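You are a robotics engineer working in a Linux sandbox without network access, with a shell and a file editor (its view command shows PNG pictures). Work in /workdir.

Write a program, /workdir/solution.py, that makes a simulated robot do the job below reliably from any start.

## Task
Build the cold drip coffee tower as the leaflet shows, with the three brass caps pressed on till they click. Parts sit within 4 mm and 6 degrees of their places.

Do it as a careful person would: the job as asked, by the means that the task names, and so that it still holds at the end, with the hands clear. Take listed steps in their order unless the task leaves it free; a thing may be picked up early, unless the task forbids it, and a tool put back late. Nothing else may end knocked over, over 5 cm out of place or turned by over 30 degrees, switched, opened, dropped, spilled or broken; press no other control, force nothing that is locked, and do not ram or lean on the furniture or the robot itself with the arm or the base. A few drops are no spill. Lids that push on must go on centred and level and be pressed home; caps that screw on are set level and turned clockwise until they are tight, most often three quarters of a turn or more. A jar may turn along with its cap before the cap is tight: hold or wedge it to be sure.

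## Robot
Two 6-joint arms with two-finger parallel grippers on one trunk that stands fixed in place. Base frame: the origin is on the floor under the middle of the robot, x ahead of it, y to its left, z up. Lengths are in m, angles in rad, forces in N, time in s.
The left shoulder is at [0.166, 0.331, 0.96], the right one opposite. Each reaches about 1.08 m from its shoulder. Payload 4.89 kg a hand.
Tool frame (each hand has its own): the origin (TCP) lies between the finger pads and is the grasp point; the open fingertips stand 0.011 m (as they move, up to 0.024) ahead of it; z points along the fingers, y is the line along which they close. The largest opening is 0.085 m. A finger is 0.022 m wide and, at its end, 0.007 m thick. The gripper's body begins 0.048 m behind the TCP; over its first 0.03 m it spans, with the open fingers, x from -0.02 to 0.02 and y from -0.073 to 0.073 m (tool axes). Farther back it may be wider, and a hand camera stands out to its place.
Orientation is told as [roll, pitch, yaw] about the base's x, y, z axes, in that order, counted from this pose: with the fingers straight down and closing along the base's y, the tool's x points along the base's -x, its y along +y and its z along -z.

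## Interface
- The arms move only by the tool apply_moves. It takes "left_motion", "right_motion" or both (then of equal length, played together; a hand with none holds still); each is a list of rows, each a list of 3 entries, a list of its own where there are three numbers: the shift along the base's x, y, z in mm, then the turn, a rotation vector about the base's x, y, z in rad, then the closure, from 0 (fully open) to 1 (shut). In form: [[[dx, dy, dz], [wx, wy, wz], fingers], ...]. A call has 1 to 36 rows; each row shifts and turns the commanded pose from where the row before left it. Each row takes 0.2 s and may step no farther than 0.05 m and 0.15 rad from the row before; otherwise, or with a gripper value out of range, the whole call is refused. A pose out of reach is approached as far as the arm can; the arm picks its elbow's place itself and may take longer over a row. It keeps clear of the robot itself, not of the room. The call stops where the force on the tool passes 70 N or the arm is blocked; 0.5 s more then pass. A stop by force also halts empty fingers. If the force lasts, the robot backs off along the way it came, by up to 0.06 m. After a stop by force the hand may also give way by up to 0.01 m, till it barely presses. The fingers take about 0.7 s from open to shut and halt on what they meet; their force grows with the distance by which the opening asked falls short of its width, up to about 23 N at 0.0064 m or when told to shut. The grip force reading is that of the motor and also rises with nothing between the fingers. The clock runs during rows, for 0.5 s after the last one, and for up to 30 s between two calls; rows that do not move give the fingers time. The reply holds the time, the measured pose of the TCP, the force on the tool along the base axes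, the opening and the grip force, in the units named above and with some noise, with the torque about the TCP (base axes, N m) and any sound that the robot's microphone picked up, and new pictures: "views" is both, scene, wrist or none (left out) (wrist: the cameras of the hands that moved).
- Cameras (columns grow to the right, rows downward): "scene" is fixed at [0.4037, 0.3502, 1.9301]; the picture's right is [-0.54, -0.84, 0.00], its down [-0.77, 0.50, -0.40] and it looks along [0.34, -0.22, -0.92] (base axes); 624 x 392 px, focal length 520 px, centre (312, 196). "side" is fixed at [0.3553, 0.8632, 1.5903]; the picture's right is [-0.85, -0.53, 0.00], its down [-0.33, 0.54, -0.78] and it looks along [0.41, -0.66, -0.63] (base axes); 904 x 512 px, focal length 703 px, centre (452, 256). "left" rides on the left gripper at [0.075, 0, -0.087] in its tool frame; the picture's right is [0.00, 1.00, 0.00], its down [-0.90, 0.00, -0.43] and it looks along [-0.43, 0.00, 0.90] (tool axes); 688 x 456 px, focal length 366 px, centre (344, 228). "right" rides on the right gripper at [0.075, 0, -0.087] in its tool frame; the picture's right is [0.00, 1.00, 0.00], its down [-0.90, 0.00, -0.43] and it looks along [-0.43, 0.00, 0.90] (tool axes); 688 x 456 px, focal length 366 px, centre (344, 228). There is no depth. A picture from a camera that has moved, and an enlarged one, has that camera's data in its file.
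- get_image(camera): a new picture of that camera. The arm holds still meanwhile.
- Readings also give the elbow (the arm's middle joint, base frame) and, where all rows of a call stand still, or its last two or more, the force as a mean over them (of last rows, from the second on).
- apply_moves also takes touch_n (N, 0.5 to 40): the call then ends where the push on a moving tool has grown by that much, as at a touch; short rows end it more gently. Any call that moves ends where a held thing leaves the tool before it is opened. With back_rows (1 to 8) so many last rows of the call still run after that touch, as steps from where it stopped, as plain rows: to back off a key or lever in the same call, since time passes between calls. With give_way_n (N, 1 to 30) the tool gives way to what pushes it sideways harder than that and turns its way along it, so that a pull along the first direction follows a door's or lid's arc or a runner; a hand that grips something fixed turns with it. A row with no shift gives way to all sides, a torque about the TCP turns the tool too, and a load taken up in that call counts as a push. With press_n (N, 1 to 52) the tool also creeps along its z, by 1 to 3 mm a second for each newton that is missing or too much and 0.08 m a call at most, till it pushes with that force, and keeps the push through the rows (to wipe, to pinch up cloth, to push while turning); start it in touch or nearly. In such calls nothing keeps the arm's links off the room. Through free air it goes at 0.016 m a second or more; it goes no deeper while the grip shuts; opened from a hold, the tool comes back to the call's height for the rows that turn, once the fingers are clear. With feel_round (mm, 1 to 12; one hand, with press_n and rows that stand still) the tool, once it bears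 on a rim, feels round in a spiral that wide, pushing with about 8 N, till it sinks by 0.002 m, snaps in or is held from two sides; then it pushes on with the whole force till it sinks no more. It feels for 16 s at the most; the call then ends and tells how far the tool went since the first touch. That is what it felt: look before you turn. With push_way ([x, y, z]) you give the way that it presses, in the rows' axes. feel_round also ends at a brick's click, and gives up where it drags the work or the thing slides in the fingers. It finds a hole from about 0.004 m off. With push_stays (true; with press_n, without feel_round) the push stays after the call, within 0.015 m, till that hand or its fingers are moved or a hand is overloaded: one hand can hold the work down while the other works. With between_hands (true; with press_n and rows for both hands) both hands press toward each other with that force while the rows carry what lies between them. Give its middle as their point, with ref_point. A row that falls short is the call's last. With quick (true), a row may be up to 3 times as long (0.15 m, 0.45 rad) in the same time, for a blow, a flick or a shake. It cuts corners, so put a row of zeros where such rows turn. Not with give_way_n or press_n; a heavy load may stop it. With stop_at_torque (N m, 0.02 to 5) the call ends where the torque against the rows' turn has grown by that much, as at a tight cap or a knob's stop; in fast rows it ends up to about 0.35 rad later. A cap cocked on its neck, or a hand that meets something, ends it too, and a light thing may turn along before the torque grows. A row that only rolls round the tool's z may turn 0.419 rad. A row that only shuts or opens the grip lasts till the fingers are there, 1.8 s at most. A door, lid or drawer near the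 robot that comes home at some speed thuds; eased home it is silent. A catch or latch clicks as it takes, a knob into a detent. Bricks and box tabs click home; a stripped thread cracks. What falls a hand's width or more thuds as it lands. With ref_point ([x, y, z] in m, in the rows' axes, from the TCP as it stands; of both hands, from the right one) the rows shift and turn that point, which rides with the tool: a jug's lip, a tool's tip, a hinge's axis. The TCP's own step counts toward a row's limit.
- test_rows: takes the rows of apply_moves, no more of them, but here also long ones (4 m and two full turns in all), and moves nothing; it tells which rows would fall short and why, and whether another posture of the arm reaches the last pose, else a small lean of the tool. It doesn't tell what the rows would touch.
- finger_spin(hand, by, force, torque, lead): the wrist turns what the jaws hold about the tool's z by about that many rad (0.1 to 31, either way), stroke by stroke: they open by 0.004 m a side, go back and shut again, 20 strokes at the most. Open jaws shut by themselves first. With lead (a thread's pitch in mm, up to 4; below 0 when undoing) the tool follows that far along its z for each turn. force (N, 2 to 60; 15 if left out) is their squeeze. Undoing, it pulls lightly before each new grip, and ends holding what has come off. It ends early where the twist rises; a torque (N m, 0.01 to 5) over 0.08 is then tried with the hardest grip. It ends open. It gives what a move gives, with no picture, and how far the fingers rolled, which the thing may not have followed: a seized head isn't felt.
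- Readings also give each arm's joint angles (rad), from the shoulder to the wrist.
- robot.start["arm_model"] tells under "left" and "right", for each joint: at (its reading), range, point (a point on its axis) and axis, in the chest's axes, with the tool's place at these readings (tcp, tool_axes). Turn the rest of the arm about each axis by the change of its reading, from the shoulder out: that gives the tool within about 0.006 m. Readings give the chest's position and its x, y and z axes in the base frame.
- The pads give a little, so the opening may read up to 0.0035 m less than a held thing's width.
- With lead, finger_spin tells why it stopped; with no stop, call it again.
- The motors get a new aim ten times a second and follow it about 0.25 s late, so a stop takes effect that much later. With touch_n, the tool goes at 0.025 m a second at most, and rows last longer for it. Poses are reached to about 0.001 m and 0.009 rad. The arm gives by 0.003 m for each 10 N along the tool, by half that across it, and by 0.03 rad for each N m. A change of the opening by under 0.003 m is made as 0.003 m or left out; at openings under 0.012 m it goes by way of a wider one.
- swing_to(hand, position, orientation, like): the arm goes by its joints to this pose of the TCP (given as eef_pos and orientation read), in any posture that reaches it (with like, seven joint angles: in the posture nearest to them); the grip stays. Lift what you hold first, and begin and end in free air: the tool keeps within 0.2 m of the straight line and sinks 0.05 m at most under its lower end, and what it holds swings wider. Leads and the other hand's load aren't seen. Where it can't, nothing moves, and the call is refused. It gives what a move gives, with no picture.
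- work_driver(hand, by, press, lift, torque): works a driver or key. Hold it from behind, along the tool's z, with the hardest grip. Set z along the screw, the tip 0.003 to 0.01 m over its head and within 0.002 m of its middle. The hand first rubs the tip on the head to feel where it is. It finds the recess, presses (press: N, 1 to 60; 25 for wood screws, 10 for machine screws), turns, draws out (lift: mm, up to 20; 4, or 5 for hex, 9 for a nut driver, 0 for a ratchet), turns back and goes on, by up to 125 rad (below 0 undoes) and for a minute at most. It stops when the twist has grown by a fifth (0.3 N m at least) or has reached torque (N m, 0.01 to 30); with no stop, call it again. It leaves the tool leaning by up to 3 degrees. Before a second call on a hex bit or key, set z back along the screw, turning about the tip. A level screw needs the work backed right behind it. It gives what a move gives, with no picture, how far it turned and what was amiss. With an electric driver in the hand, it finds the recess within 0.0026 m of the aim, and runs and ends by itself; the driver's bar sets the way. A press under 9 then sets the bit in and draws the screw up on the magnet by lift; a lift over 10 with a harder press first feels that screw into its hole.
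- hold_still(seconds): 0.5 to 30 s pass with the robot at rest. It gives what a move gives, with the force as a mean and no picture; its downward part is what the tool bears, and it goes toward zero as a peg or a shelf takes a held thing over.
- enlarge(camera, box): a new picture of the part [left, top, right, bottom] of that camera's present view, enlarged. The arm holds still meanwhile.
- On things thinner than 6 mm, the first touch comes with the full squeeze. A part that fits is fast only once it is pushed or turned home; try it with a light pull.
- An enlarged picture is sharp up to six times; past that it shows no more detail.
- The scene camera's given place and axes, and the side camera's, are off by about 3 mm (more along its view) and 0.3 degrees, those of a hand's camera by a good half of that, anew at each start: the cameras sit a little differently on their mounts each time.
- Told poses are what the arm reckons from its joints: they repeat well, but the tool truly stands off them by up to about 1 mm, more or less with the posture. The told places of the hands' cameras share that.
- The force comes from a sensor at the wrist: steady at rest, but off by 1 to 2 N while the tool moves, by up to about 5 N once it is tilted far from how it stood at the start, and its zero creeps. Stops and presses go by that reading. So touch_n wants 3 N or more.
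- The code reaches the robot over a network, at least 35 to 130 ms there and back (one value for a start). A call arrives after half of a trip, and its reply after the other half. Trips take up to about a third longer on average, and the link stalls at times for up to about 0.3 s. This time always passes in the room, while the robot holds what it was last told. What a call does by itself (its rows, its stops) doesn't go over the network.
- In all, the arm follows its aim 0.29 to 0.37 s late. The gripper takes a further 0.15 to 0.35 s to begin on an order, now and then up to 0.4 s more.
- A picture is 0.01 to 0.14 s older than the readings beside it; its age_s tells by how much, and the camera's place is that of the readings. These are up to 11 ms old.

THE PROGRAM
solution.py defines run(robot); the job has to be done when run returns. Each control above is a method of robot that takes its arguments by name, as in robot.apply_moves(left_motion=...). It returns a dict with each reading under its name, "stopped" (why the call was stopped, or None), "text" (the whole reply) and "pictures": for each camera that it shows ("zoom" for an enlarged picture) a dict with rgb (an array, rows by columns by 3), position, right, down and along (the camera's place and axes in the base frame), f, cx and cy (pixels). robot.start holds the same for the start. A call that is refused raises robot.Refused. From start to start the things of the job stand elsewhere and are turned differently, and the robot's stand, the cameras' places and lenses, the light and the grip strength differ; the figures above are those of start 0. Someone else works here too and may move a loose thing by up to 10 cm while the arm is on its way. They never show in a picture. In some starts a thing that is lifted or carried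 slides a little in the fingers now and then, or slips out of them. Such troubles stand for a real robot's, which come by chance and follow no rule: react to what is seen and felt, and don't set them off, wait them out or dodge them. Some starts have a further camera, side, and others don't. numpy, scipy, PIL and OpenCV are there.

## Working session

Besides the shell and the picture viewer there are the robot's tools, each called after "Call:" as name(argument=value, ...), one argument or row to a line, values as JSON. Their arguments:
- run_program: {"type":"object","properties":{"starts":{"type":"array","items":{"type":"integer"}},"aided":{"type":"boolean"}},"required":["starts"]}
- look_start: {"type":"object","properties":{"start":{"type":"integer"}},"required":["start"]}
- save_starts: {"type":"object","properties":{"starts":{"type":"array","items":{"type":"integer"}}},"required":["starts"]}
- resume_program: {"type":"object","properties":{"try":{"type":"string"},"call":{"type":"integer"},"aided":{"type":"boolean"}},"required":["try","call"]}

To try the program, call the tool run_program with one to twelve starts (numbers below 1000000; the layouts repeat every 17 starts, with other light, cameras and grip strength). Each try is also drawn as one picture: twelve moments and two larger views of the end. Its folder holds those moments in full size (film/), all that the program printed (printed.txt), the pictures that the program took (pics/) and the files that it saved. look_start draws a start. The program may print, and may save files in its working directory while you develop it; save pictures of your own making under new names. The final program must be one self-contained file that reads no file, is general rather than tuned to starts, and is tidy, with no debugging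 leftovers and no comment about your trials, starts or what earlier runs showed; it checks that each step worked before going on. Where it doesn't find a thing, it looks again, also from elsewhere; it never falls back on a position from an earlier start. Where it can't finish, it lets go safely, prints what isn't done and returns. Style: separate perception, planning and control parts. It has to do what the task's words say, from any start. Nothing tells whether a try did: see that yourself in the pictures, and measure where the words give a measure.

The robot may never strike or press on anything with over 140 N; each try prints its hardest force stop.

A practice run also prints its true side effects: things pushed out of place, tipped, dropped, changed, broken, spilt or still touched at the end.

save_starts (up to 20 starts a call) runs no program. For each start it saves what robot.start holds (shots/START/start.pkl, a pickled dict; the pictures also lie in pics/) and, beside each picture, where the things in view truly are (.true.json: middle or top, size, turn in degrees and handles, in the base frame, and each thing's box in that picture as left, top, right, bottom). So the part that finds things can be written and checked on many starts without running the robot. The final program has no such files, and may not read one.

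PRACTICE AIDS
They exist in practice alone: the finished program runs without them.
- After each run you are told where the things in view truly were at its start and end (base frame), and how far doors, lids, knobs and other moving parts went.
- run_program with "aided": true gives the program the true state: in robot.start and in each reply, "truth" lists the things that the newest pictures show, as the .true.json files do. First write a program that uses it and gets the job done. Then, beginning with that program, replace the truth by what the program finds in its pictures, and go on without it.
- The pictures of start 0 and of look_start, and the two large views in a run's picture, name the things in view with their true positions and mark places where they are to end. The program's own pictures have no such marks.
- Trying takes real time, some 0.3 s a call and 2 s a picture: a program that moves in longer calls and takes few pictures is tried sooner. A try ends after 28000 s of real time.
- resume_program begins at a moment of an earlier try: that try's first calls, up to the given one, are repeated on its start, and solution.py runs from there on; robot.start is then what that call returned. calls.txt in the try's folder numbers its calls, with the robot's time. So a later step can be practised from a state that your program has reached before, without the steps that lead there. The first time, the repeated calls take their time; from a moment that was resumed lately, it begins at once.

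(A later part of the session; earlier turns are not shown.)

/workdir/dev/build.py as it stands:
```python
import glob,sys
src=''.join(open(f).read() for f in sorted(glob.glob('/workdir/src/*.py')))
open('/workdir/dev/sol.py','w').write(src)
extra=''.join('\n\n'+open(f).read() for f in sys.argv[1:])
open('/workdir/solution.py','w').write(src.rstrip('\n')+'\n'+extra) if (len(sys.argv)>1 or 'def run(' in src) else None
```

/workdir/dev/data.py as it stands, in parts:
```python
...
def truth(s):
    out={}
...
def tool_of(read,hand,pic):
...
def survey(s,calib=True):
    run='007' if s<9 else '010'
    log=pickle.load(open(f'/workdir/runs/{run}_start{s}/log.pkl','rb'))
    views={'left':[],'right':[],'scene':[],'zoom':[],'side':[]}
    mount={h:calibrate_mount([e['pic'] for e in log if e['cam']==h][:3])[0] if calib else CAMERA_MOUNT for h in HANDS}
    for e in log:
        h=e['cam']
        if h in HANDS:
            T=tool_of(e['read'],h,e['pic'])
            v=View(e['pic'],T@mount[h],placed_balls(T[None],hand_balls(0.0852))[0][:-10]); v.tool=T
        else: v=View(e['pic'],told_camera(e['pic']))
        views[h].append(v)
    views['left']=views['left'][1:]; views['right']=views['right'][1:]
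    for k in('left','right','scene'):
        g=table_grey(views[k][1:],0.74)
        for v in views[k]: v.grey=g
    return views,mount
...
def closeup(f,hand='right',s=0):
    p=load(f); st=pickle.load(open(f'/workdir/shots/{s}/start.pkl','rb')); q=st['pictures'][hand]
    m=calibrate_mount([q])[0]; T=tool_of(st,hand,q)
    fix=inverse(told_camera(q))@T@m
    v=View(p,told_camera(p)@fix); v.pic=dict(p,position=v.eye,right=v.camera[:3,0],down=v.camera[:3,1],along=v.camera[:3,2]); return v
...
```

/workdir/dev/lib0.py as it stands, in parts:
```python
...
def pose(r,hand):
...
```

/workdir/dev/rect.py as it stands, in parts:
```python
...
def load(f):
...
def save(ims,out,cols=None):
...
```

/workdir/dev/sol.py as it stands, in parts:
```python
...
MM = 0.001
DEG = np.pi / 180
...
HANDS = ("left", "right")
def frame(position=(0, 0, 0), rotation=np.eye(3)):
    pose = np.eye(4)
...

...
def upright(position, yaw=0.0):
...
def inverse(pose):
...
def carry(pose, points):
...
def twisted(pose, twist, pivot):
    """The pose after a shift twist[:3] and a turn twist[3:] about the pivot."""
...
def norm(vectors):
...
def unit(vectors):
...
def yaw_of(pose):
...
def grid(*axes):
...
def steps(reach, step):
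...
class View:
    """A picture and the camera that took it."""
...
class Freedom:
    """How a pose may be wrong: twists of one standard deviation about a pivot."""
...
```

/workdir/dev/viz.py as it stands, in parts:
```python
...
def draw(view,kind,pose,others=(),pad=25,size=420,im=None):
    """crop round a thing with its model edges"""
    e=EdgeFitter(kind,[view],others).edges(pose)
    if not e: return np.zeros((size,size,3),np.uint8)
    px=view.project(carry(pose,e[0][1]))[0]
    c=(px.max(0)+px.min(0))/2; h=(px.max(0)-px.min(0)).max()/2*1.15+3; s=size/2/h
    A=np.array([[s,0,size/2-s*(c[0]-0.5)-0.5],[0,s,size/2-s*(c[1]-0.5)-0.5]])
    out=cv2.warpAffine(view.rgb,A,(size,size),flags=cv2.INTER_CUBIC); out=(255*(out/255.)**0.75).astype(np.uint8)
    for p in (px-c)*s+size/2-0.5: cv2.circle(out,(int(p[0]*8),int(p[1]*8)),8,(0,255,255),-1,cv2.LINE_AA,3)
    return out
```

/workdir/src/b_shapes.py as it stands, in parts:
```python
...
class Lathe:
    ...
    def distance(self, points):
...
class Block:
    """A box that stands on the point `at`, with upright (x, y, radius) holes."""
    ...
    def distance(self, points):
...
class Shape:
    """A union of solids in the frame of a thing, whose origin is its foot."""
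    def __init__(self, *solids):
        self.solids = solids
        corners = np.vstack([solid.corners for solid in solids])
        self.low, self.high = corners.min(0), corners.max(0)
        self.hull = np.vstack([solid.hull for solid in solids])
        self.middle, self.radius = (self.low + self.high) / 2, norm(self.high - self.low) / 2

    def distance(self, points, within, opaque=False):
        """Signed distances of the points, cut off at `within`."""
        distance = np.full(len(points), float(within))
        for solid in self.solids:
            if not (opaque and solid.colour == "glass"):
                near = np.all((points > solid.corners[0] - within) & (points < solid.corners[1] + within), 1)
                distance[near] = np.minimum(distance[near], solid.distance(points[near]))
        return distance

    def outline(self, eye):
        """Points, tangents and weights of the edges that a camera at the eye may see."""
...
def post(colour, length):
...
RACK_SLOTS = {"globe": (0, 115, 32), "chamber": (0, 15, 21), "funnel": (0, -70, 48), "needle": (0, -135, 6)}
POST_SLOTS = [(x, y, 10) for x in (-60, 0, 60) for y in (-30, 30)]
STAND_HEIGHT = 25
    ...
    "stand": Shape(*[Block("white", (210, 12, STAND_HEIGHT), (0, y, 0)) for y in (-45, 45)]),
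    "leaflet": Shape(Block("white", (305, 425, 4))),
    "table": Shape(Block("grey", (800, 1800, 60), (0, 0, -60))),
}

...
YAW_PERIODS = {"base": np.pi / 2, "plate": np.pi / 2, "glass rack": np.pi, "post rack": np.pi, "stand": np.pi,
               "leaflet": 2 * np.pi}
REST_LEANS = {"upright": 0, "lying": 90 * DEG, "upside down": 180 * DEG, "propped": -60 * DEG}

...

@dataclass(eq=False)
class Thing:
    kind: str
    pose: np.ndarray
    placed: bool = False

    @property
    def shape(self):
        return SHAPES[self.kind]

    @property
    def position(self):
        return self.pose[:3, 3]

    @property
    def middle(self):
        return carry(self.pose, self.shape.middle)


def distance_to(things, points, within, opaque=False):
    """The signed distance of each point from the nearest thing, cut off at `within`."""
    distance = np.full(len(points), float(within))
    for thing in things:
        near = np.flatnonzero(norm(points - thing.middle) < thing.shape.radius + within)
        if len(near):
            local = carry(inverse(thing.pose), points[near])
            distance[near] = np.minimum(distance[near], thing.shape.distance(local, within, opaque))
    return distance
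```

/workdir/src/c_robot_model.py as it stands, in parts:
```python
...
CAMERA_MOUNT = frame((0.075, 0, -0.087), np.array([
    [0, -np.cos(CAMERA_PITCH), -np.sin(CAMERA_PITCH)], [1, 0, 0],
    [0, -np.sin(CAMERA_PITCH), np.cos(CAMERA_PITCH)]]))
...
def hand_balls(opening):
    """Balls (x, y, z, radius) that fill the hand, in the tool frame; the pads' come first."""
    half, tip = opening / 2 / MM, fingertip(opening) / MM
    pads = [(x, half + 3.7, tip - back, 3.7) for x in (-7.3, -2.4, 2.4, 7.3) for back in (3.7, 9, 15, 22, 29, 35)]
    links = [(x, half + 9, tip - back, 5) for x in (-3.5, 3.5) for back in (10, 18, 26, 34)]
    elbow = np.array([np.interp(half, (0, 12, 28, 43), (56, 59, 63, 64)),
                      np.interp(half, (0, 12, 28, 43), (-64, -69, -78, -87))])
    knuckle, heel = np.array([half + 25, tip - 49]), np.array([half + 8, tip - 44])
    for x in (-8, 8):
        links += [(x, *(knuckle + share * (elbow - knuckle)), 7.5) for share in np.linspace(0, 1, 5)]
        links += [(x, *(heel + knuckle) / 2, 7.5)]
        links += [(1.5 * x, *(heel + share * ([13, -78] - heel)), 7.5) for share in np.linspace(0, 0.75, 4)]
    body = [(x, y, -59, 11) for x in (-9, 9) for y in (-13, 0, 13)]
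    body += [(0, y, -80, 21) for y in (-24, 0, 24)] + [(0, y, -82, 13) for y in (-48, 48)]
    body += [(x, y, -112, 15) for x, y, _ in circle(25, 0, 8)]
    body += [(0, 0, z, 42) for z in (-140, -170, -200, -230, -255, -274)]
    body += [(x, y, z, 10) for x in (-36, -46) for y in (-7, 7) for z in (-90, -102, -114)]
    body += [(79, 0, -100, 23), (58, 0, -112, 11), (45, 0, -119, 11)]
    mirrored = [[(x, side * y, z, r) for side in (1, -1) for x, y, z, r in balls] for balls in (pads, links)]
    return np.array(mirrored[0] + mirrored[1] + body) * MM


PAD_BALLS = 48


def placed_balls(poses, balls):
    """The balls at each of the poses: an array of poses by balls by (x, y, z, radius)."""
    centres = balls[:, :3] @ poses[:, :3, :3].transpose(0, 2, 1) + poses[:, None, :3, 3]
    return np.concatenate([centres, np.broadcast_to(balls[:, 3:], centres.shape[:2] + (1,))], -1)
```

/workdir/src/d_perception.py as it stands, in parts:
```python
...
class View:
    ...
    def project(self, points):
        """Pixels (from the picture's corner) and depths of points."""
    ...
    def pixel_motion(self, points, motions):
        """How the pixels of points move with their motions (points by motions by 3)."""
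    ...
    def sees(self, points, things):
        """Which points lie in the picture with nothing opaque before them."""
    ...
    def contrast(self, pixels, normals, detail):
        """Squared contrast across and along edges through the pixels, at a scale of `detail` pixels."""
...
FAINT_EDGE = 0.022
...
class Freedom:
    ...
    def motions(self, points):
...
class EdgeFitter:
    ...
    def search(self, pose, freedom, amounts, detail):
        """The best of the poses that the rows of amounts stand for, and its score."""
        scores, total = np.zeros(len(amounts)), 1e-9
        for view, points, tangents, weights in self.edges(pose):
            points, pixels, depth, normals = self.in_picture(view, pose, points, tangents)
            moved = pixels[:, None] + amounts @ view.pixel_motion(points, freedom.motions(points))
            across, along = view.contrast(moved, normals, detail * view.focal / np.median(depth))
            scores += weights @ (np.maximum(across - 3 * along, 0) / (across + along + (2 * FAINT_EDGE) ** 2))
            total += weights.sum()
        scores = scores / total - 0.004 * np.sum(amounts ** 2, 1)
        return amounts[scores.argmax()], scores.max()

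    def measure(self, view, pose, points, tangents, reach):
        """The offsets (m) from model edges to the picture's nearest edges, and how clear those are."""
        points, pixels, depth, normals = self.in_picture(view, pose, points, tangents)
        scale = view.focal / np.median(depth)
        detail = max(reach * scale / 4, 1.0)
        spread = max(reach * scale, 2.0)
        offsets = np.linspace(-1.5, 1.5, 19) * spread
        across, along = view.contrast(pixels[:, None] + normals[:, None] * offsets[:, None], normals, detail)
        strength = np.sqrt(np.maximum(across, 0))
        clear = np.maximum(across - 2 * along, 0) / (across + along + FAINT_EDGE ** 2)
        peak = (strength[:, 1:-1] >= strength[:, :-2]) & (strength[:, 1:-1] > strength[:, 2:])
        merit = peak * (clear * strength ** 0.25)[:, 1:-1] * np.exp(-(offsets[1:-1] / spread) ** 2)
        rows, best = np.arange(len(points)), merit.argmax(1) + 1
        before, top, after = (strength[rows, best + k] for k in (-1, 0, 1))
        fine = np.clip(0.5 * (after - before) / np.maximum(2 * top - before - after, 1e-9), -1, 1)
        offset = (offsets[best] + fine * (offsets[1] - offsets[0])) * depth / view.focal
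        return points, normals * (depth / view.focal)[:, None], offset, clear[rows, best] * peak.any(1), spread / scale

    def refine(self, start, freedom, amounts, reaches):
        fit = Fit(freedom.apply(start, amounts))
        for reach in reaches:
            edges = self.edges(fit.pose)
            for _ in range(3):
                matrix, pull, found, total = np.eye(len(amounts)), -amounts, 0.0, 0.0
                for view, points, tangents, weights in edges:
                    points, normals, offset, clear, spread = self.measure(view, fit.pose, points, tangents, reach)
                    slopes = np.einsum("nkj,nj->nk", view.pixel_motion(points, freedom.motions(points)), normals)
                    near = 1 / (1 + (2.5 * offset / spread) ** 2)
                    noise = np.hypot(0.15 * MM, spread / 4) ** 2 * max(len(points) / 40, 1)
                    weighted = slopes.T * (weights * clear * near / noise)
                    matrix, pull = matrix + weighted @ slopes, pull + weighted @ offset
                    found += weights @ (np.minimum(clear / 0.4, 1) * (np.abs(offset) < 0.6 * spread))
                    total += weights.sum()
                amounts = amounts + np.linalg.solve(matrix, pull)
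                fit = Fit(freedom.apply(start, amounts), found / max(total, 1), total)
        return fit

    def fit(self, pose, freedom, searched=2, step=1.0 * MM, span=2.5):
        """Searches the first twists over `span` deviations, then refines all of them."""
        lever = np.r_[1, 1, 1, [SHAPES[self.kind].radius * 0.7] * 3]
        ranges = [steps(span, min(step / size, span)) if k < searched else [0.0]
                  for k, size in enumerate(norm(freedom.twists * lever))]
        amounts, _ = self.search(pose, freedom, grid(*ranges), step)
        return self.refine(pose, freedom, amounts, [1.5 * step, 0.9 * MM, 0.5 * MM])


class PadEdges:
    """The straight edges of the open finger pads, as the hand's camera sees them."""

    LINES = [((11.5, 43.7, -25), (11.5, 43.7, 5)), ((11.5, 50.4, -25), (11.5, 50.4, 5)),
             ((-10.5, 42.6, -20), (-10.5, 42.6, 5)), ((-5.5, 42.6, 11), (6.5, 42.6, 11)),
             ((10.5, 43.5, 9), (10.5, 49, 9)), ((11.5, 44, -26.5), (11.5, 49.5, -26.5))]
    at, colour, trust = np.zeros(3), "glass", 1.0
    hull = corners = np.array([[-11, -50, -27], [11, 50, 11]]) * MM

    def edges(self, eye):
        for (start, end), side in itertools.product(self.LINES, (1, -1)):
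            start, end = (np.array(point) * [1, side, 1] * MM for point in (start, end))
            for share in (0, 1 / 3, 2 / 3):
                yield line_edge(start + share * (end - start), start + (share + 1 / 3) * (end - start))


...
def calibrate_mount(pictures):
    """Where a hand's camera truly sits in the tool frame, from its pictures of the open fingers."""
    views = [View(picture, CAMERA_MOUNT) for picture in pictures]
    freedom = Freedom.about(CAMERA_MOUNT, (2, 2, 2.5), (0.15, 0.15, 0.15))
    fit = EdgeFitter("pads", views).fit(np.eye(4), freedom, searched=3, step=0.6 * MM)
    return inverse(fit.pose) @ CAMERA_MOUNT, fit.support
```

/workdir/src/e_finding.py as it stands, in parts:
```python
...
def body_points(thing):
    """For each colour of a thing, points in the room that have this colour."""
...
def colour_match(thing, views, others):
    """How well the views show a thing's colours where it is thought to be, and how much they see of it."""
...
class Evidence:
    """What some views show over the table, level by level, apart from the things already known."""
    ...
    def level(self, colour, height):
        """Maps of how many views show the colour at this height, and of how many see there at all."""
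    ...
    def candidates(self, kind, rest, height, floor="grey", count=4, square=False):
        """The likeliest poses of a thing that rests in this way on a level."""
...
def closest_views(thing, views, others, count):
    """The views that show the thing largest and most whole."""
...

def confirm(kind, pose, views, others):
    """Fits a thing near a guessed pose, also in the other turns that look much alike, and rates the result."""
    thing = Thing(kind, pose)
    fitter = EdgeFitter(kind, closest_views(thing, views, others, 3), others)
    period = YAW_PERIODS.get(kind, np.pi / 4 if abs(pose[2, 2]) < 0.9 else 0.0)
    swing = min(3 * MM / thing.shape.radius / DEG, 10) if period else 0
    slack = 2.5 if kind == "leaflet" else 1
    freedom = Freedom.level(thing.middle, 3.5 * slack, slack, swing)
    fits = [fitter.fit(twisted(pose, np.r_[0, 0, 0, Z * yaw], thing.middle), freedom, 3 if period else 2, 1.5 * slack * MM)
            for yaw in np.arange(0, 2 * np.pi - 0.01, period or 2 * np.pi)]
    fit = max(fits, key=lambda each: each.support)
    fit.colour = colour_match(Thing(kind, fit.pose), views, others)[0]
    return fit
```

View /tmp/m.png

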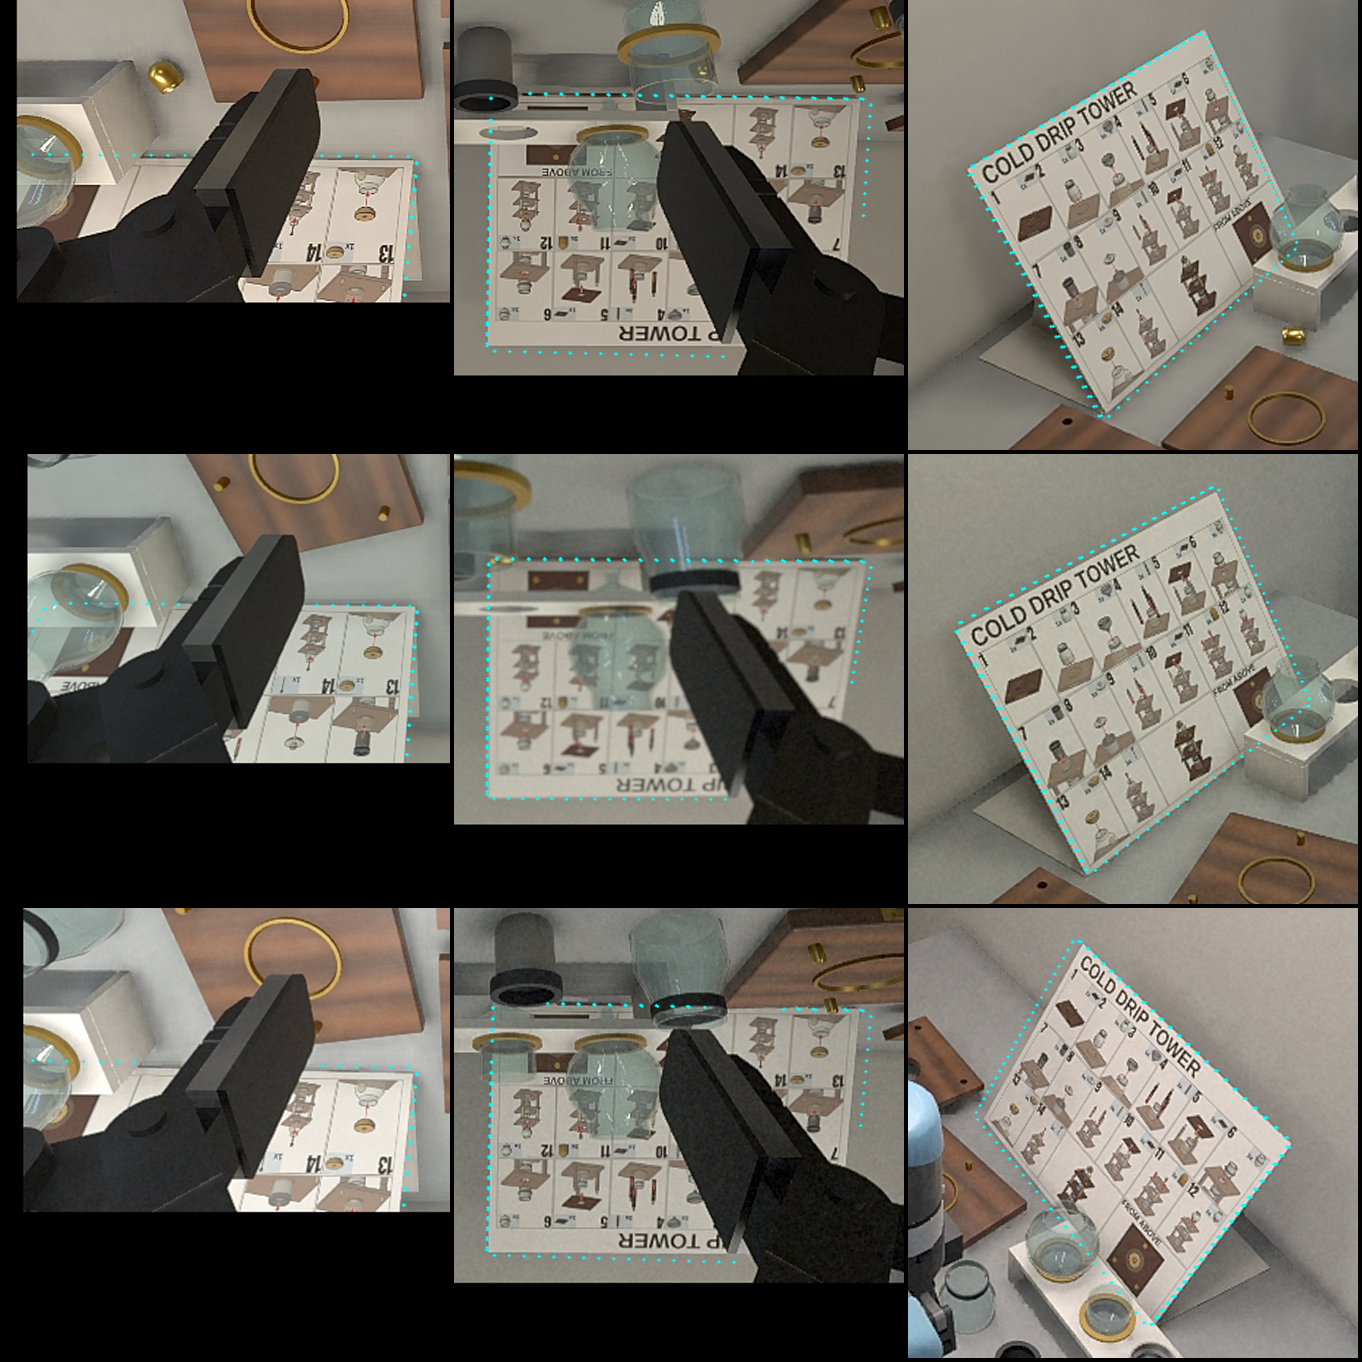

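```bash
cd /workdir && python - <<'EOF'
s=open('src/b_shapes.py').read()
s=s.replace('(305, 425, 4)','(297, 420, 4)').replace('"propped": -60 * DEG','"propped": -62 * DEG')
s=s.replace('''        return carry(self.pose, self.shape.middle)

''','''        return carry(self.pose, self.shape.middle)

    def moved(self, motion):
        return Thing(self.kind, motion @ self.pose)

''')
s=s.replace('''    distance = np.full(len(points), float(within))
    for thing in things:
        near = np.flatnonzero(norm(points - thing.middle) < thing.shape.radius + within)
        if len(near):
            local = carry(inverse(thing.pose), points[near])
            distance[near] = np.minimum(distance[near], thing.shape.distance(local, within, opaque))
    return distance
''','''    distance, (x, y, z) = np.full(len(points), float(within)), points.T.copy()
    for thing in things:
        box = carry(thing.pose, thing.shape.box)
        low, high = box.min(0) - within, box.max(0) + within
        near = np.flatnonzero((z < high[2]) & (y > low[1]) & (y < high[1]) & (x > low[0]) & (x < high[0]))
        if len(near):
            local = (points[near] - thing.position) @ thing.pose[:3, :3]
            distance[near] = np.minimum(distance[near], thing.shape.distance(local, within, opaque))
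    return distance
''')
s=s.replace("        self.hull = np.vstack([solid.hull for solid in solids])\n","        self.hull, self.box = np.vstack([solid.hull for solid in solids]), grid(*zip(self.low, self.high))\n")
open('src/b_shapes.py','w').write(s)

s=open('src/c_robot_model.py').read()
s=s.replace("    links = [(x, half + 9,","    pads += [(x, half + y, tip - 0.5, 0.5) for x in (-10.5, 10.5) for y in (0.5, 6.5)]\n    links = [(x, half + 9,")
s=s.replace("PAD_BALLS = 48","PAD_BALLS = 56")
a=s.index("def placed_balls")
s=s[:a]+'''def placed_balls(poses, balls):
    """The balls at each of the poses: an array of poses by balls by (x, y, z, radius)."""
    centres = balls[..., :3] @ poses[:, :3, :3].transpose(0, 2, 1) + poses[:, None, :3, 3]
    return np.concatenate([centres, np.broadcast_to(balls[..., 3:], centres.shape[:2] + (1,))], -1)


@dataclass(frozen=True)
class Arm:
    """One arm in one posture of its wrist.  The left arm is the mirror image of the right one."""
    hand: str
    flipped: bool = False

    SHOULDER = np.array([0.06, -0.42, 0.96])
    UPPER_ARM, FOREARM, ASIDE, WRIST, HAND = 0.425, 0.392, 0.134, 0.1, 0.242
    LIMITS = np.array([(-2.9, 2.9), (-1.6, 1.9), (0.2, 2.75), (-1.1, 4.7), (-2.85, 2.85), (-2.98, 2.98)]).T

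    @property
    def mirror(self):
        return np.diag([1, 1 if self.hand == "right" else -1, 1, 1.0])

    @staticmethod
    def plane(swing):
        """The level directions along and across the arm."""
        along = np.stack([np.cos(swing), np.sin(swing), 0 * swing], -1)
        return along, np.cross(Z, along)

    def joints(self, poses):
        """The six joint angles for each tool pose; NaN where it is out of reach."""
        poses, sign = self.mirror @ poses @ self.mirror, -1 if self.flipped else 1
        side, pointing = poses[:, :3, 0], poses[:, :3, 2]
        wrist = poses[:, :3, 3] - self.HAND * pointing - self.SHOULDER
        with np.errstate(invalid="ignore"):
            swing = np.arctan2(wrist[:, 1], wrist[:, 0]) - np.arcsin(self.ASIDE / norm(wrist[:, :2]))
            along, across = self.plane(swing)
            slope = np.arctan2(np.sum(pointing * along, 1), pointing[:, 2]) % (2 * np.pi) - sign * np.pi / 2
            link = np.sin(slope)[:, None] * along + np.cos(slope)[:, None] * Z
            out, up = np.sum((wrist - self.WRIST * link) * along, 1), (wrist - self.WRIST * link)[:, 2]
            bend = (out ** 2 + up ** 2 - self.UPPER_ARM ** 2 - self.FOREARM ** 2) / (2 * self.UPPER_ARM * self.FOREARM)
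            elbow = np.arccos(bend)
            lift = np.arctan2(out, up) - np.arctan2(self.FOREARM * np.sin(elbow), self.UPPER_ARM + self.FOREARM * bend)
            roll = np.arctan2(np.sum(side * np.cross(link, pointing), 1), -np.sum(side * link, 1))
            joints = np.c_[swing, lift, elbow, lift + elbow + np.pi / 2 - slope,
                           sign * np.arccos(np.sum(pointing * across, 1)), roll]
        allowed = np.all((joints > self.LIMITS[0]) & (joints < self.LIMITS[1]), 1) & (np.abs(joints[:, 4]) > 0.3)
        return np.where(allowed[:, None], joints, np.nan)

    def chain(self, joints):
        """The directions of the upper arm, the forearm, the wrist's link and across the arm."""
        along, across = self.plane(joints[:, 0])
        lift, elbow, pitch = joints[:, 1:4].T
        slopes = lift, lift + elbow, lift + elbow + np.pi / 2 - pitch
        return *(np.sin(slope)[:, None] * along + np.cos(slope)[:, None] * Z for slope in slopes), across

    def poses(self, joints):
        upper, fore, link, across = self.chain(joints)
        yaw, roll = joints[:, 4:5], joints[:, 5:6]
        pointing = np.cos(yaw) * across + np.sin(yaw) * np.cross(across, link)
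        side = np.sin(roll) * np.cross(link, pointing) - np.cos(roll) * link
        poses = np.tile(np.eye(4), (len(joints), 1, 1))
        poses[:, :3] = np.stack([side, np.cross(pointing, side), pointing,
                                 self.SHOULDER + self.UPPER_ARM * upper + self.FOREARM * fore + self.ASIDE * across
                                 + self.WRIST * link + self.HAND * pointing], -1)
        return self.mirror @ poses @ self.mirror

    def balls(self, joints):
        """Balls that fill the arm's links, for each set of joint angles; the wrist's come last."""
        shares = [(s, 0, 0, 0.138, 0.062) for s in np.linspace(0.2, 1, 6)] + [(1, 0, 0, 0.06, 0.062)]
        shares += [(1, s, 0, 0.007, 0.06 if s < 0.1 else 0.044) for s in np.linspace(0, 1, 10)]
        shares += [(1, 1, 0, aside, 0.044) for aside in (-0.015, 0.05, 0.09)]
        shares += [(1, 1, s, self.ASIDE, 0.044) for s in (-0.15, 0.25, 0.65, 1)]
        shares = np.array(shares) * [self.UPPER_ARM, self.FOREARM, self.WRIST, 1, 1]
        centres = self.SHOULDER + np.einsum("bk,knj->nbj", shares[:, :4], self.chain(joints))
        radii = np.broadcast_to(shares[:, 4:], centres.shape[:2] + (1,))
        return np.concatenate([centres @ self.mirror[:3, :3], radii], -1)


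'''
open('src/c_robot_model.py','w').write(s)

s=open('src/d_perception.py').read()
a=s.index("@dataclass\nclass Fit:"); b=s.index("    def measure(self")
s=s[:a]+'''@dataclass
class Fit:
    """A motion that brings some things onto their picture, and the share of their edges that bear it out."""
    motion: np.ndarray
    support: float = 0.0
    seen: float = 0.0


class EdgeFitter:
    """Finds the common motion that lays some things' edges on the edges in some views."""

    def __init__(self, parts, views, others=()):
        self.parts, self.views, self.others = parts, views, list(others)

    def edges(self, motion):
        """For each view, the edge points that it sees after the motion, with tangents and weights."""
        moved, result = [part.moved(motion) for part in self.parts], []
        for view in self.views:
            outlines = []
            for part, there in zip(self.parts, moved):
                points, tangents, weights = part.shape.outline(carry(inverse(there.pose), view.eye))
                outlines.append((carry(part.pose, points), tangents @ part.pose[:3, :3].T, weights))
            points, tangents, weights = (np.concatenate(column) for column in zip(*outlines))
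            seen = view.sees(carry(motion, points), self.others + moved)
            if seen.sum() >= 8:
                result.append((view, points[seen], tangents[seen], weights[seen]))
        return result

    @staticmethod
    def in_picture(view, motion, points, tangents):
        points = carry(motion, points)
        along = unit(view.pixel_motion(points, (tangents @ motion[:3, :3].T)[:, None])[:, 0])
        return points, *view.project(points), along[:, ::-1] * [1, -1]

    def search(self, start, freedom, amounts, detail):
        """The row of amounts at which the edges lie best."""
        scores, total = np.zeros(len(amounts)), 1e-9
        for view, points, tangents, weights in self.edges(start):
            points, pixels, depth, normals = self.in_picture(view, start, points, tangents)
            moved = pixels[:, None] + amounts @ view.pixel_motion(points, freedom.motions(points))
            across, along = view.contrast(moved, normals, detail * view.focal / np.median(depth))
            scores += weights @ (np.maximum(across - 3 * along, 0) / (across + along + (2 * FAINT_EDGE) ** 2))
            total += weights.sum()
        return amounts[np.argmax(scores / total - 0.004 * np.sum(amounts ** 2, 1))]

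'''+s[b:]
s=s.replace("def measure(self, view, pose, points, tangents, reach):","def measure(self, view, motion, points, tangents, reach):")
s=s.replace("        points, pixels, depth, normals = self.in_picture(view, pose, points, tangents)\n        scale","        points, pixels, depth, normals = self.in_picture(view, motion, points, tangents)\n        scale")
s=s.replace("edges = self.edges(fit.pose)","edges = self.edges(fit.motion)").replace("self.measure(view, fit.pose, points","self.measure(view, fit.motion, points")
s=s.replace("max(len(points) / 40, 1)","max(len(points) / 12, 1)")
a=s.index("    def fit(self, pose, freedom"); b=s.index("class PadEdges")
s=s[:a]+'''    def fit(self, freedom, searched=2, step=1.0 * MM, start=np.eye(4)):
        """Searches along the first few twists in steps of this size, then refines all of them."""
        lever = np.r_[1, 1, 1, [0.7 * max(part.shape.radius for part in self.parts)] * 3]
        ranges = [steps(2.5, min(step / size, 2.5)) if k < searched else [0.0]
                  for k, size in enumerate(norm(freedom.twists * lever))]
        amounts = self.search(start, freedom, grid(*ranges), step)
        return self.refine(start, freedom, amounts, [1.5 * step, 0.9 * MM, 0.5 * MM])


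'''+s[b:]
s=s.replace('''    fit = EdgeFitter("pads", views).fit(np.eye(4), freedom, searched=3, step=0.6 * MM)
    return inverse(fit.pose) @ CAMERA_MOUNT, fit.support''','''    fit = EdgeFitter([Thing("pads", np.eye(4))], views).fit(freedom, searched=3, step=0.6 * MM)
    return inverse(fit.motion) @ CAMERA_MOUNT if fit.support > 0.4 else CAMERA_MOUNT''')
open('src/d_perception.py','w').write(s)
s=open('dev/data.py').read()
s=s.replace("[:3])[0] if calib","[:3]) if calib").replace("calibrate_mount([q])[0]","calibrate_mount([q])")
open('dev/data.py','w').write(s)
s=open('dev/viz.py').read()
s=s.replace("EdgeFitter(kind,[view],others).edges(pose)","EdgeFitter([Thing(kind,pose)],[view],others).edges(np.eye(4))").replace("carry(pose,e[0][1])","e[0][1]")
open('dev/viz.py','w').write(s)
EOF
python dev/build.py; cat > /tmp/t12.py <<'EOF'
import sys,time; sys.path.insert(0,'/workdir/dev')
from data import *
np.set_printoptions(precision=4,suppress=True,linewidth=170)
E=[];F=[];EL=[]
for s in range(9,17):
    for e in pickle.load(open(f'/workdir/runs/010_start{s}/log.pkl','rb')):
        h=e['cam']
        if h in HANDS:
            T=tool_of(e['read'],h,e['pic']); q=np.delete(e['read'][h+'_joint angles'],2); A=Arm(h)
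            j=A.joints(T[None])[0]; E.append(j-q); F.append(np.abs(A.poses(j[None])[0]-T).max())
            EL.append(A.balls(j[None])[0,7,:3]-e['read'][h+'_elbow'])
            A=Arm(h,True); j=A.joints(T[None])[0]; F.append(np.abs(A.poses(j[None])[0]-T).max())
print(np.nanmax(np.abs(E),0),np.isnan(E).any(1).sum(),np.nanmax(F),np.nanmax(np.abs(EL),0))
print(e['read']['right_orientation'],e['read']['right_eef_pos'],e['read']['right_joint angles'])
EOF
python /tmp/t12.py
```

```text
[0.0019 0.0018 0.0029 0.0043 0.0029 0.0026] 0 5.551115123125783e-16 [0.001  0.0007 0.0006]
[-0.007, -0.805, -0.002] [0.5796, -0.2798, 0.8603] [0.023, 0.471, 0.0, 2.449, 3.723, 1.595, 0.017]
```

```bash
cd /workdir && python - <<'EOF'
s=open('src/b_shapes.py').read()
s+='''
TABLE_HEIGHT = 0.74
# What is to be found, in the order in which one thing's pixels are best told from the next one's.
KIT = {"base": 1, "plate": 2, "leaflet": 1, "glass rack": 1, "short post": 3, "long post": 3, "globe": 1,
       "funnel": 1, "needle": 1, "sieve": 1, "chamber": 1, "carafe": 1, "stopper": 1, "spreader": 1, "cap": 3}
FIXTURES = ("leaflet", "glass rack", "post rack", "stand")


class World:
    """The things on the table, as far as they are known."""

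    def __init__(self):
        self.things = []

    def all(self, kind, placed=None):
        return [thing for thing in self.things if thing.kind == kind and placed in (None, thing.placed)]

    def without(self, *things):
        return [thing for thing in self.things if thing not in things]

    def missing(self):
        return {kind: count - len(self.all(kind)) for kind, count in KIT.items() if len(self.all(kind)) < count}

    def free_slots(self, kind):
        """The empty places in racks and on stands that are made for this kind of thing."""
        if kind == "plate":
            slots = [stand.pose @ frame(Z * STAND_HEIGHT * MM) for stand in self.all("stand")]
        elif kind.endswith("post"):
            slots = [rack.pose @ frame(np.array(slot) * MM) for rack in self.all("post rack") for slot in POST_SLOTS]
        elif kind in RACK_SLOTS:
            slots = [rack.pose @ frame(np.array(RACK_SLOTS[kind]) * MM) for rack in self.all("glass rack")]
        else:
            slots = []
        taken = [thing.position for thing in self.things if thing.kind not in FIXTURES]
        return [slot for slot in slots if all(norm(position - slot[:3, 3]) > 20 * MM for position in taken)]

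    def add(self, thing):
        """Adds a thing, and the stand or rack that it shows the place of."""
        self.things.append(thing)
        on_stand = abs(thing.position[2] - TABLE_HEIGHT - STAND_HEIGHT * MM) < 5 * MM
        if thing.kind == "plate" and on_stand and len(self.all("stand")) < KIT["plate"]:
            self.things.append(Thing("stand", upright(np.r_[thing.position[:2], TABLE_HEIGHT], yaw_of(thing.pose) + np.pi / 2)))
        posts = self.all("long post") + self.all("short post")
        if len(posts) == len(POST_SLOTS) and not self.all("post rack"):
            places = np.array([post.position[:2] for post in posts])
            lengthwise = np.linalg.svd(places - places.mean(0))[2][0]
            self.things.append(Thing("post rack", upright(np.r_[places.mean(0), TABLE_HEIGHT], np.arctan2(*lengthwise[::-1]))))


'''
s=s.replace('''    "table": Shape(Block("grey", (800, 1800, 60), (0, 0, -60))),\n''','')
open('src/b_shapes.py','w').write(s)
s=open('src/e_finding.py').read()
a=s.index("def confirm(")
s=s[:a]+'''@dataclass
class Sighting:
    thing: Thing
    support: float
    colour: float

    @property
    def merit(self):
        return self.support * np.sqrt(self.colour)


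def confirm(thing, views, others, slack=1.0):
    """Fits a thing near a guessed pose, also in the other turns that look much alike, and rates the result."""
    close = closest_views(thing, views, others, 3)
    standing = abs(thing.pose[2, 2]) > 0.95
    period = YAW_PERIODS.get(thing.kind, 0.0 if standing else np.pi / 4)
    swing = min(3 * MM / thing.shape.radius / DEG, 10) if period else 0
    freedom, fits = Freedom.level(thing.middle, 3.5 * slack, slack, swing), []
    for yaw in np.arange(0, 2 * np.pi - 0.01, period or 2 * np.pi):
        start = twisted(np.eye(4), np.r_[0, 0, 0, Z * yaw], thing.middle)
        fits.append(EdgeFitter([thing], close, others).fit(freedom, 3 if period else 2, 1.5 * slack * MM, start))
    fit = max(fits, key=lambda each: each.support)
    thing = thing.moved(fit.motion)
    return Sighting(thing, fit.support, colour_match(thing, close or views, others)[0])


def overlaps(thing, others):
    points = np.vstack(list(body_points(thing).values()))
    twins = any(other.kind == thing.kind and norm(other.middle - thing.middle) < 18 * MM for other in others)
    return twins or np.mean(distance_to(others, points, 1 * MM) < -1 * MM) > 0.15


class Finder:
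    """Looks through the views taken so far for the things that the world lacks."""

    SURE, LIKELY = 0.42, 0.27
    USUAL_REST = {"plate": ("upright", STAND_HEIGHT * MM, "grey"), "long post": ("upright", 10 * MM, "white"),
                  "short post": ("upright", 10 * MM, "white"), "cap": ("lying", 0, "grey"),
                  "leaflet": ("propped", 0, "grey")}

    def __init__(self, world, close_views, far_views):
        self.world, self.close_views, self.views = world, close_views, close_views + far_views

    def guesses(self, kind, count):
        """Batches of poses to try for a kind of thing, the more usual ones first."""
        if kind in RACK_SLOTS:
            yield self.world.free_slots(kind)
        evidence = Evidence(self.views, self.world.things)
        rest, height, floor = self.USUAL_REST.get(kind, ("upright", 0, "grey"))
        if kind in FIXTURES:
            yield evidence.candidates(kind, rest, TABLE_HEIGHT, floor, count + 2, square=True)
        yield evidence.candidates(kind, rest, TABLE_HEIGHT + height, floor, 2 * count + 1)

    def find(self, kind):
        """Adds the sure sightings of a kind to the world, and returns the doubtful ones, best first."""
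        doubtful = []
        for batch in self.guesses(kind, self.world.missing()[kind]):
            slack = 2.5 if kind == "leaflet" else 1.0
            sightings = [confirm(Thing(kind, pose), self.close_views, self.world.things, slack) for pose in batch]
            for sighting in sorted(sightings, key=lambda each: -each.merit):
                if sighting.merit > self.LIKELY and not overlaps(sighting.thing, self.world.things):
                    if sighting.merit < (self.LIKELY if kind == "leaflet" else self.SURE):
                        doubtful.append(sighting)
                        continue
                    self.world.add(sighting.thing)
                    print(kind, sighting.thing.position.round(3), round(sighting.support, 2), round(sighting.colour, 2))
                    if kind not in self.world.missing():
                        return []
        return sorted(doubtful, key=lambda each: -each.merit)
'''
open('src/e_finding.py','w').write(s)
EOF
python dev/build.py; cat > /tmp/t13.py <<'EOF'
import sys,time,io,contextlib; sys.path.insert(0,'/workdir/dev')
from data import *
np.set_printoptions(precision=3,suppress=True,linewidth=170)
for s in map(int,sys.argv[1:]):
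    V,m=survey(s); T=truth(s); w=World(); F=Finder(w,V['left'][1:]+V['right'][1:],V['scene'][1:]); t0=time.time(); D=[]
    buf=io.StringIO()
    with contextlib.redirect_stdout(buf):
        for kind in KIT: D+=F.find(kind)
    low=[l for l in buf.getvalue().splitlines() if float(l.split()[-2])*float(l.split()[-1])**.5<0.5]
    err=[(t.kind,round(min([norm(t.position-o.position)/MM for o in w.all(t.kind)]+[999]),1)) for t in T]
    print(s,'%.0fs'%(time.time()-t0),w.missing(),[e for e in err if e[1]>2.5],[(d.thing.kind,d.thing.position,round(d.support,2),round(d.colour,2)) for d in D],low)
    pickle.dump([(t.kind,t.pose) for t in w.things],open(f'/workdir/dev/world{s}.pkl','wb'))
EOF
export OMP_NUM_THREADS=1; (python /tmp/t13.py 0 1 2 3 4 5 6 7 8 > /tmp/a.txt 2>&1 &) ; python /tmp/t13.py 9 10 11 12 13 14 15 16 > /tmp/b.txt 2>&1; sleep 25; cat /tmp/a.txt /tmp/b.txt
```

```text
0 14s {'globe': 1, 'needle': 1} [('globe', 999)] [('globe', array([ 0.951, -0.165,  0.772]), np.float64(0.57), np.float64(0.34))] []
1 13s {'globe': 1, 'needle': 1} [('globe', 999)] [('globe', array([ 0.951, -0.065,  0.771]), np.float64(0.57), np.float64(0.41))] ['cap [ 0.655 -0.095  0.75 ] 0.52 0.9', 'cap [ 0.897 -0.303  0.751] 0.49 0.86']
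2 16s {'globe': 1, 'needle': 1, 'chamber': 1, 'cap': 2} [('chamber', 999), ('globe', 999)] [('chamber', array([ 0.85 , -0.231,  0.74 ]), np.float64(0.54), np.float64(0.54)), ('cap', array([0.653, 0.002, 0.751]), np.float64(0.43), np.float64(0.88)), ('cap', array([ 0.78 , -0.315,  0.752]), np.float64(0.43), np.float64(0.85))] ['glass rack [ 0.95  -0.332  0.741] 0.67 0.53', 'carafe [ 0.716 -0.237  0.74 ] 0.64 0.59']
3 14s {'globe': 1, 'needle': 1} [('plate', np.float64(2.6)), ('globe', 999)] [('globe', array([ 0.951, -0.115,  0.772]), np.float64(0.59), np.float64(0.33))] ['funnel [ 0.95  -0.3    0.788] 0.64 0.54', 'chamber [ 0.813 -0.408  0.74 ] 0.66 0.49']
4 15s {'globe': 1, 'needle': 1} [('globe', 999)] [('globe', array([ 0.95 , -0.164,  0.772]), np.float64(0.57), np.float64(0.34))] ['glass rack [ 0.95  -0.279  0.74 ] 0.63 0.51', 'chamber [ 0.95  -0.264  0.761] 0.71 0.45', 'cap [0.693 0.049 0.751] 0.53 0.88', 'cap [ 0.778 -0.149  0.75 ] 0.47 0.94']
5 14s {'globe': 1, 'needle': 1, 'spreader': 1} [('spreader', 999), ('globe', 999)] [('globe', array([ 0.95 , -0.164,  0.771]), np.float64(0.59), np.float64(0.31)), ('spreader', array([ 1.034, -0.398,  0.738]), np.float64(0.38), np.float64(0.73))] ['glass rack [ 0.95  -0.28   0.739] 0.62 0.5', 'chamber [ 0.95  -0.264  0.76 ] 0.68 0.46']
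6 17s {'glass rack': 1, 'globe': 1, 'funnel': 1, 'needle': 1, 'cap': 3} [('funnel', 999), ('globe', 999)] [('glass rack', array([ 0.949, -0.33 ,  0.739]), np.float64(0.6), np.float64(0.47)), ('glass rack', array([ 0.949, -0.33 ,  0.739]), np.float64(0.6), np.float64(0.47)), ('glass rack', array([ 0.949, -0.201,  0.739]), np.float64(0.36), np.float64(0.63)), ('cap', array([ 0.876, -0.185,  0.75 ]), np.float64(0.43), np.float64(0.93)), ('cap', array([ 0.695, -0.126,  0.751]), np.float64(0.45), np.float64(0.77)), ('cap', array([ 1.011, -0.088,  0.75 ]), np.float64(0.46), np.float64(0.53))] ['long post [0.895 0.44  0.749] 0.57 0.62', 'chamber [ 0.849 -0.402  0.739] 0.67 0.45']
7 16s {'globe': 1, 'needle': 1} [('carafe', np.float64(2.6)), ('funnel', np.float64(3.9)), ('spreader', np.float64(3.3)), ('globe', 999), ('stopper', np.float64(3.3)), ('spreader', np.float64(3.2)), ('stopper', np.float64(2.8))] [('globe', array([ 0.948, -0.264,  0.772]), np.float64(0.53), np.float64(0.29))] ['glass rack [ 0.947 -0.38   0.741] 0.67 0.55', 'funnel [ 0.947 -0.449  0.79 ] 0.61 0.66', 'chamber [ 1.069 -0.444  0.739] 0.66 0.5']
8 13s {'globe': 1, 'needle': 1, 'cap': 3} [('funnel', np.float64(2.8)), ('chamber', np.float64(2.9)), ('globe', 999)] [('globe', array([ 0.951, -0.166,  0.774]), np.float64(0.56), np.float64(0.34)), ('cap', array([0.687, 0.056, 0.751]), np.float64(0.45), np.float64(0.86)), ('cap', array([ 0.852, -0.093,  0.751]), np.float64(0.45), np.float64(0.83)), ('cap', array([ 0.817, -0.167,  0.75 ]), np.float64(0.4), np.float64(0.74))] ['base [0.858 0.056 0.739] 0.52 0.7', 'leaflet [ 1.101 -0.058  0.871] 0.63 0.6', 'glass rack [ 0.951 -0.281  0.742] 0.63 0.49', 'chamber [ 0.951 -0.266  0.763] 0.71 0.48']
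9 14s {'globe': 1, 'needle': 1, 'cap': 1} [('globe', 999)] [('globe', array([ 0.95 , -0.165,  0.77 ]), np.float64(0.56), np.float64(0.3)), ('cap', array([0.69 , 0.094, 0.751]), np.float64(0.4), np.float64(0.68))] ['long post [0.895 0.489 0.75 ] 0.63 0.61', 'chamber [ 1.096 -0.43   0.74 ] 0.65 0.53', 'cap [ 0.647 -0.153  0.75 ] 0.52 0.9']
10 13s {'globe': 1, 'needle': 1} [('globe', 999)] [('globe', array([ 0.95 , -0.164,  0.773]), np.float64(0.54), np.float64(0.38))] ['funnel [ 0.951 -0.349  0.789] 0.64 0.61']
11 15s {'globe': 1, 'needle': 1, 'cap': 1} [('globe', 999)] [] ['funnel [ 0.95  -0.35   0.788] 0.6 0.58', 'chamber [ 0.682 -0.297  0.74 ] 0.64 0.56', 'carafe [ 0.786 -0.154  0.74 ] 0.58 0.69', 'cap [ 0.668 -0.011  0.751] 0.49 0.84']
12 13s {'globe': 1, 'needle': 1, 'cap': 2} [('globe', 999)] [('cap', array([ 0.855, -0.165,  0.751]), np.float64(0.42), np.float64(0.85)), ('cap', array([ 0.856, -0.245,  0.751]), np.float64(0.41), np.float64(0.59))] ['glass rack [ 0.95  -0.281  0.739] 0.63 0.45', 'long post [0.834 0.488 0.75 ] 0.56 0.72', 'long post [0.894 0.49  0.75 ] 0.54 0.62', 'funnel [ 0.951 -0.351  0.787] 0.58 0.56', 'chamber [ 0.951 -0.266  0.759] 0.66 0.42', 'cap [ 0.742 -0.403  0.75 ] 0.52 0.9']
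13 15s {'globe': 1, 'needle': 1} [('globe', 999)] [('globe', array([ 0.95 , -0.216,  0.771]), np.float64(0.53), np.float64(0.29))] ['chamber [ 0.853 -0.353  0.74 ] 0.7 0.5']
14 15s {'globe': 1, 'needle': 1, 'cap': 1} [('globe', 999)] [('globe', array([ 0.95 , -0.165,  0.772]), np.float64(0.55), np.float64(0.37)), ('cap', array([ 0.695, -0.031,  0.751]), np.float64(0.42), np.float64(0.91))] ['glass rack [ 0.95  -0.281  0.74 ] 0.65 0.53', 'long post [0.895 0.49  0.75 ] 0.59 0.63', 'chamber [ 0.95  -0.265  0.761] 0.68 0.47']
15 14s {'globe': 1, 'needle': 1} [('globe', 999)] [('globe', array([ 0.95 , -0.165,  0.771]), np.float64(0.54), np.float64(0.3))] ['glass rack [ 0.95 -0.28  0.74] 0.64 0.44', 'chamber [ 0.95  -0.265  0.76 ] 0.67 0.44', 'cap [0.651 0.123 0.751] 0.52 0.91']
16 15s {'globe': 1, 'needle': 1, 'cap': 2} [('globe', 999)] [('globe', array([ 0.95 , -0.116,  0.771]), np.float64(0.55), np.float64(0.36)), ('cap', array([ 0.811, -0.056,  0.752]), np.float64(0.39), np.float64(0.58)), ('cap', array([ 0.875, -0.056,  0.75 ]), np.float64(0.41), np.float64(0.53))] ['funnel [ 0.95  -0.301  0.788] 0.66 0.5', 'chamber [ 0.817 -0.283  0.74 ] 0.69 0.52']
```

```bash
cd /workdir && cat > /tmp/t14.py <<'EOF'
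import sys,time,io,contextlib; sys.path.insert(0,'/workdir/dev')
from data import *; from viz import *
np.set_printoptions(precision=3,suppress=True,linewidth=170)
ims=[]
for s in (0,7,11,8):
    V,m=survey(s); w=World(); w.things=[Thing(*t) for t in pickle.load(open(f'/workdir/dev/world{s}.pkl','rb'))]
    W=V['left'][1:]+V['right'][1:]
    g=confirm(Thing('needle',w.free_slots('needle')[0]),W,w.things); print(g.support,g.colour,g.thing.position,overlaps(g.thing,w.things),(m['right']-CAMERA_MOUNT)[:3,3]/MM)
    ims.append(draw(V['right'][3],'needle',g.thing.pose,w.things,size=300))
    v=View(dict(rgb=V['right'][1].rgb,f=V['right'][1].focal,cx=344,cy=228),m['right'])
    ims.append(draw(v,'pads',np.eye(4),size=900)[250:650])
save(ims,'/tmp/m.png',2)
EOF
python /tmp/t14.py
```

```text
0.7824437969294776 0.7380952380952381 [ 0.95  -0.416  0.745] True [-0.261  0.684  0.897]
0.7538655034986727 0.9615384615384616 [ 0.946 -0.514  0.746] True [0.955 1.594 0.478]
0.7024818360293783 0.5952380952380952 [ 0.949 -0.416  0.745] True [ 2.159 -0.225  0.114]
0.770970155954076 0.6904761904761905 [ 0.95  -0.416  0.747] True [-0.085 -2.152  0.088]
```

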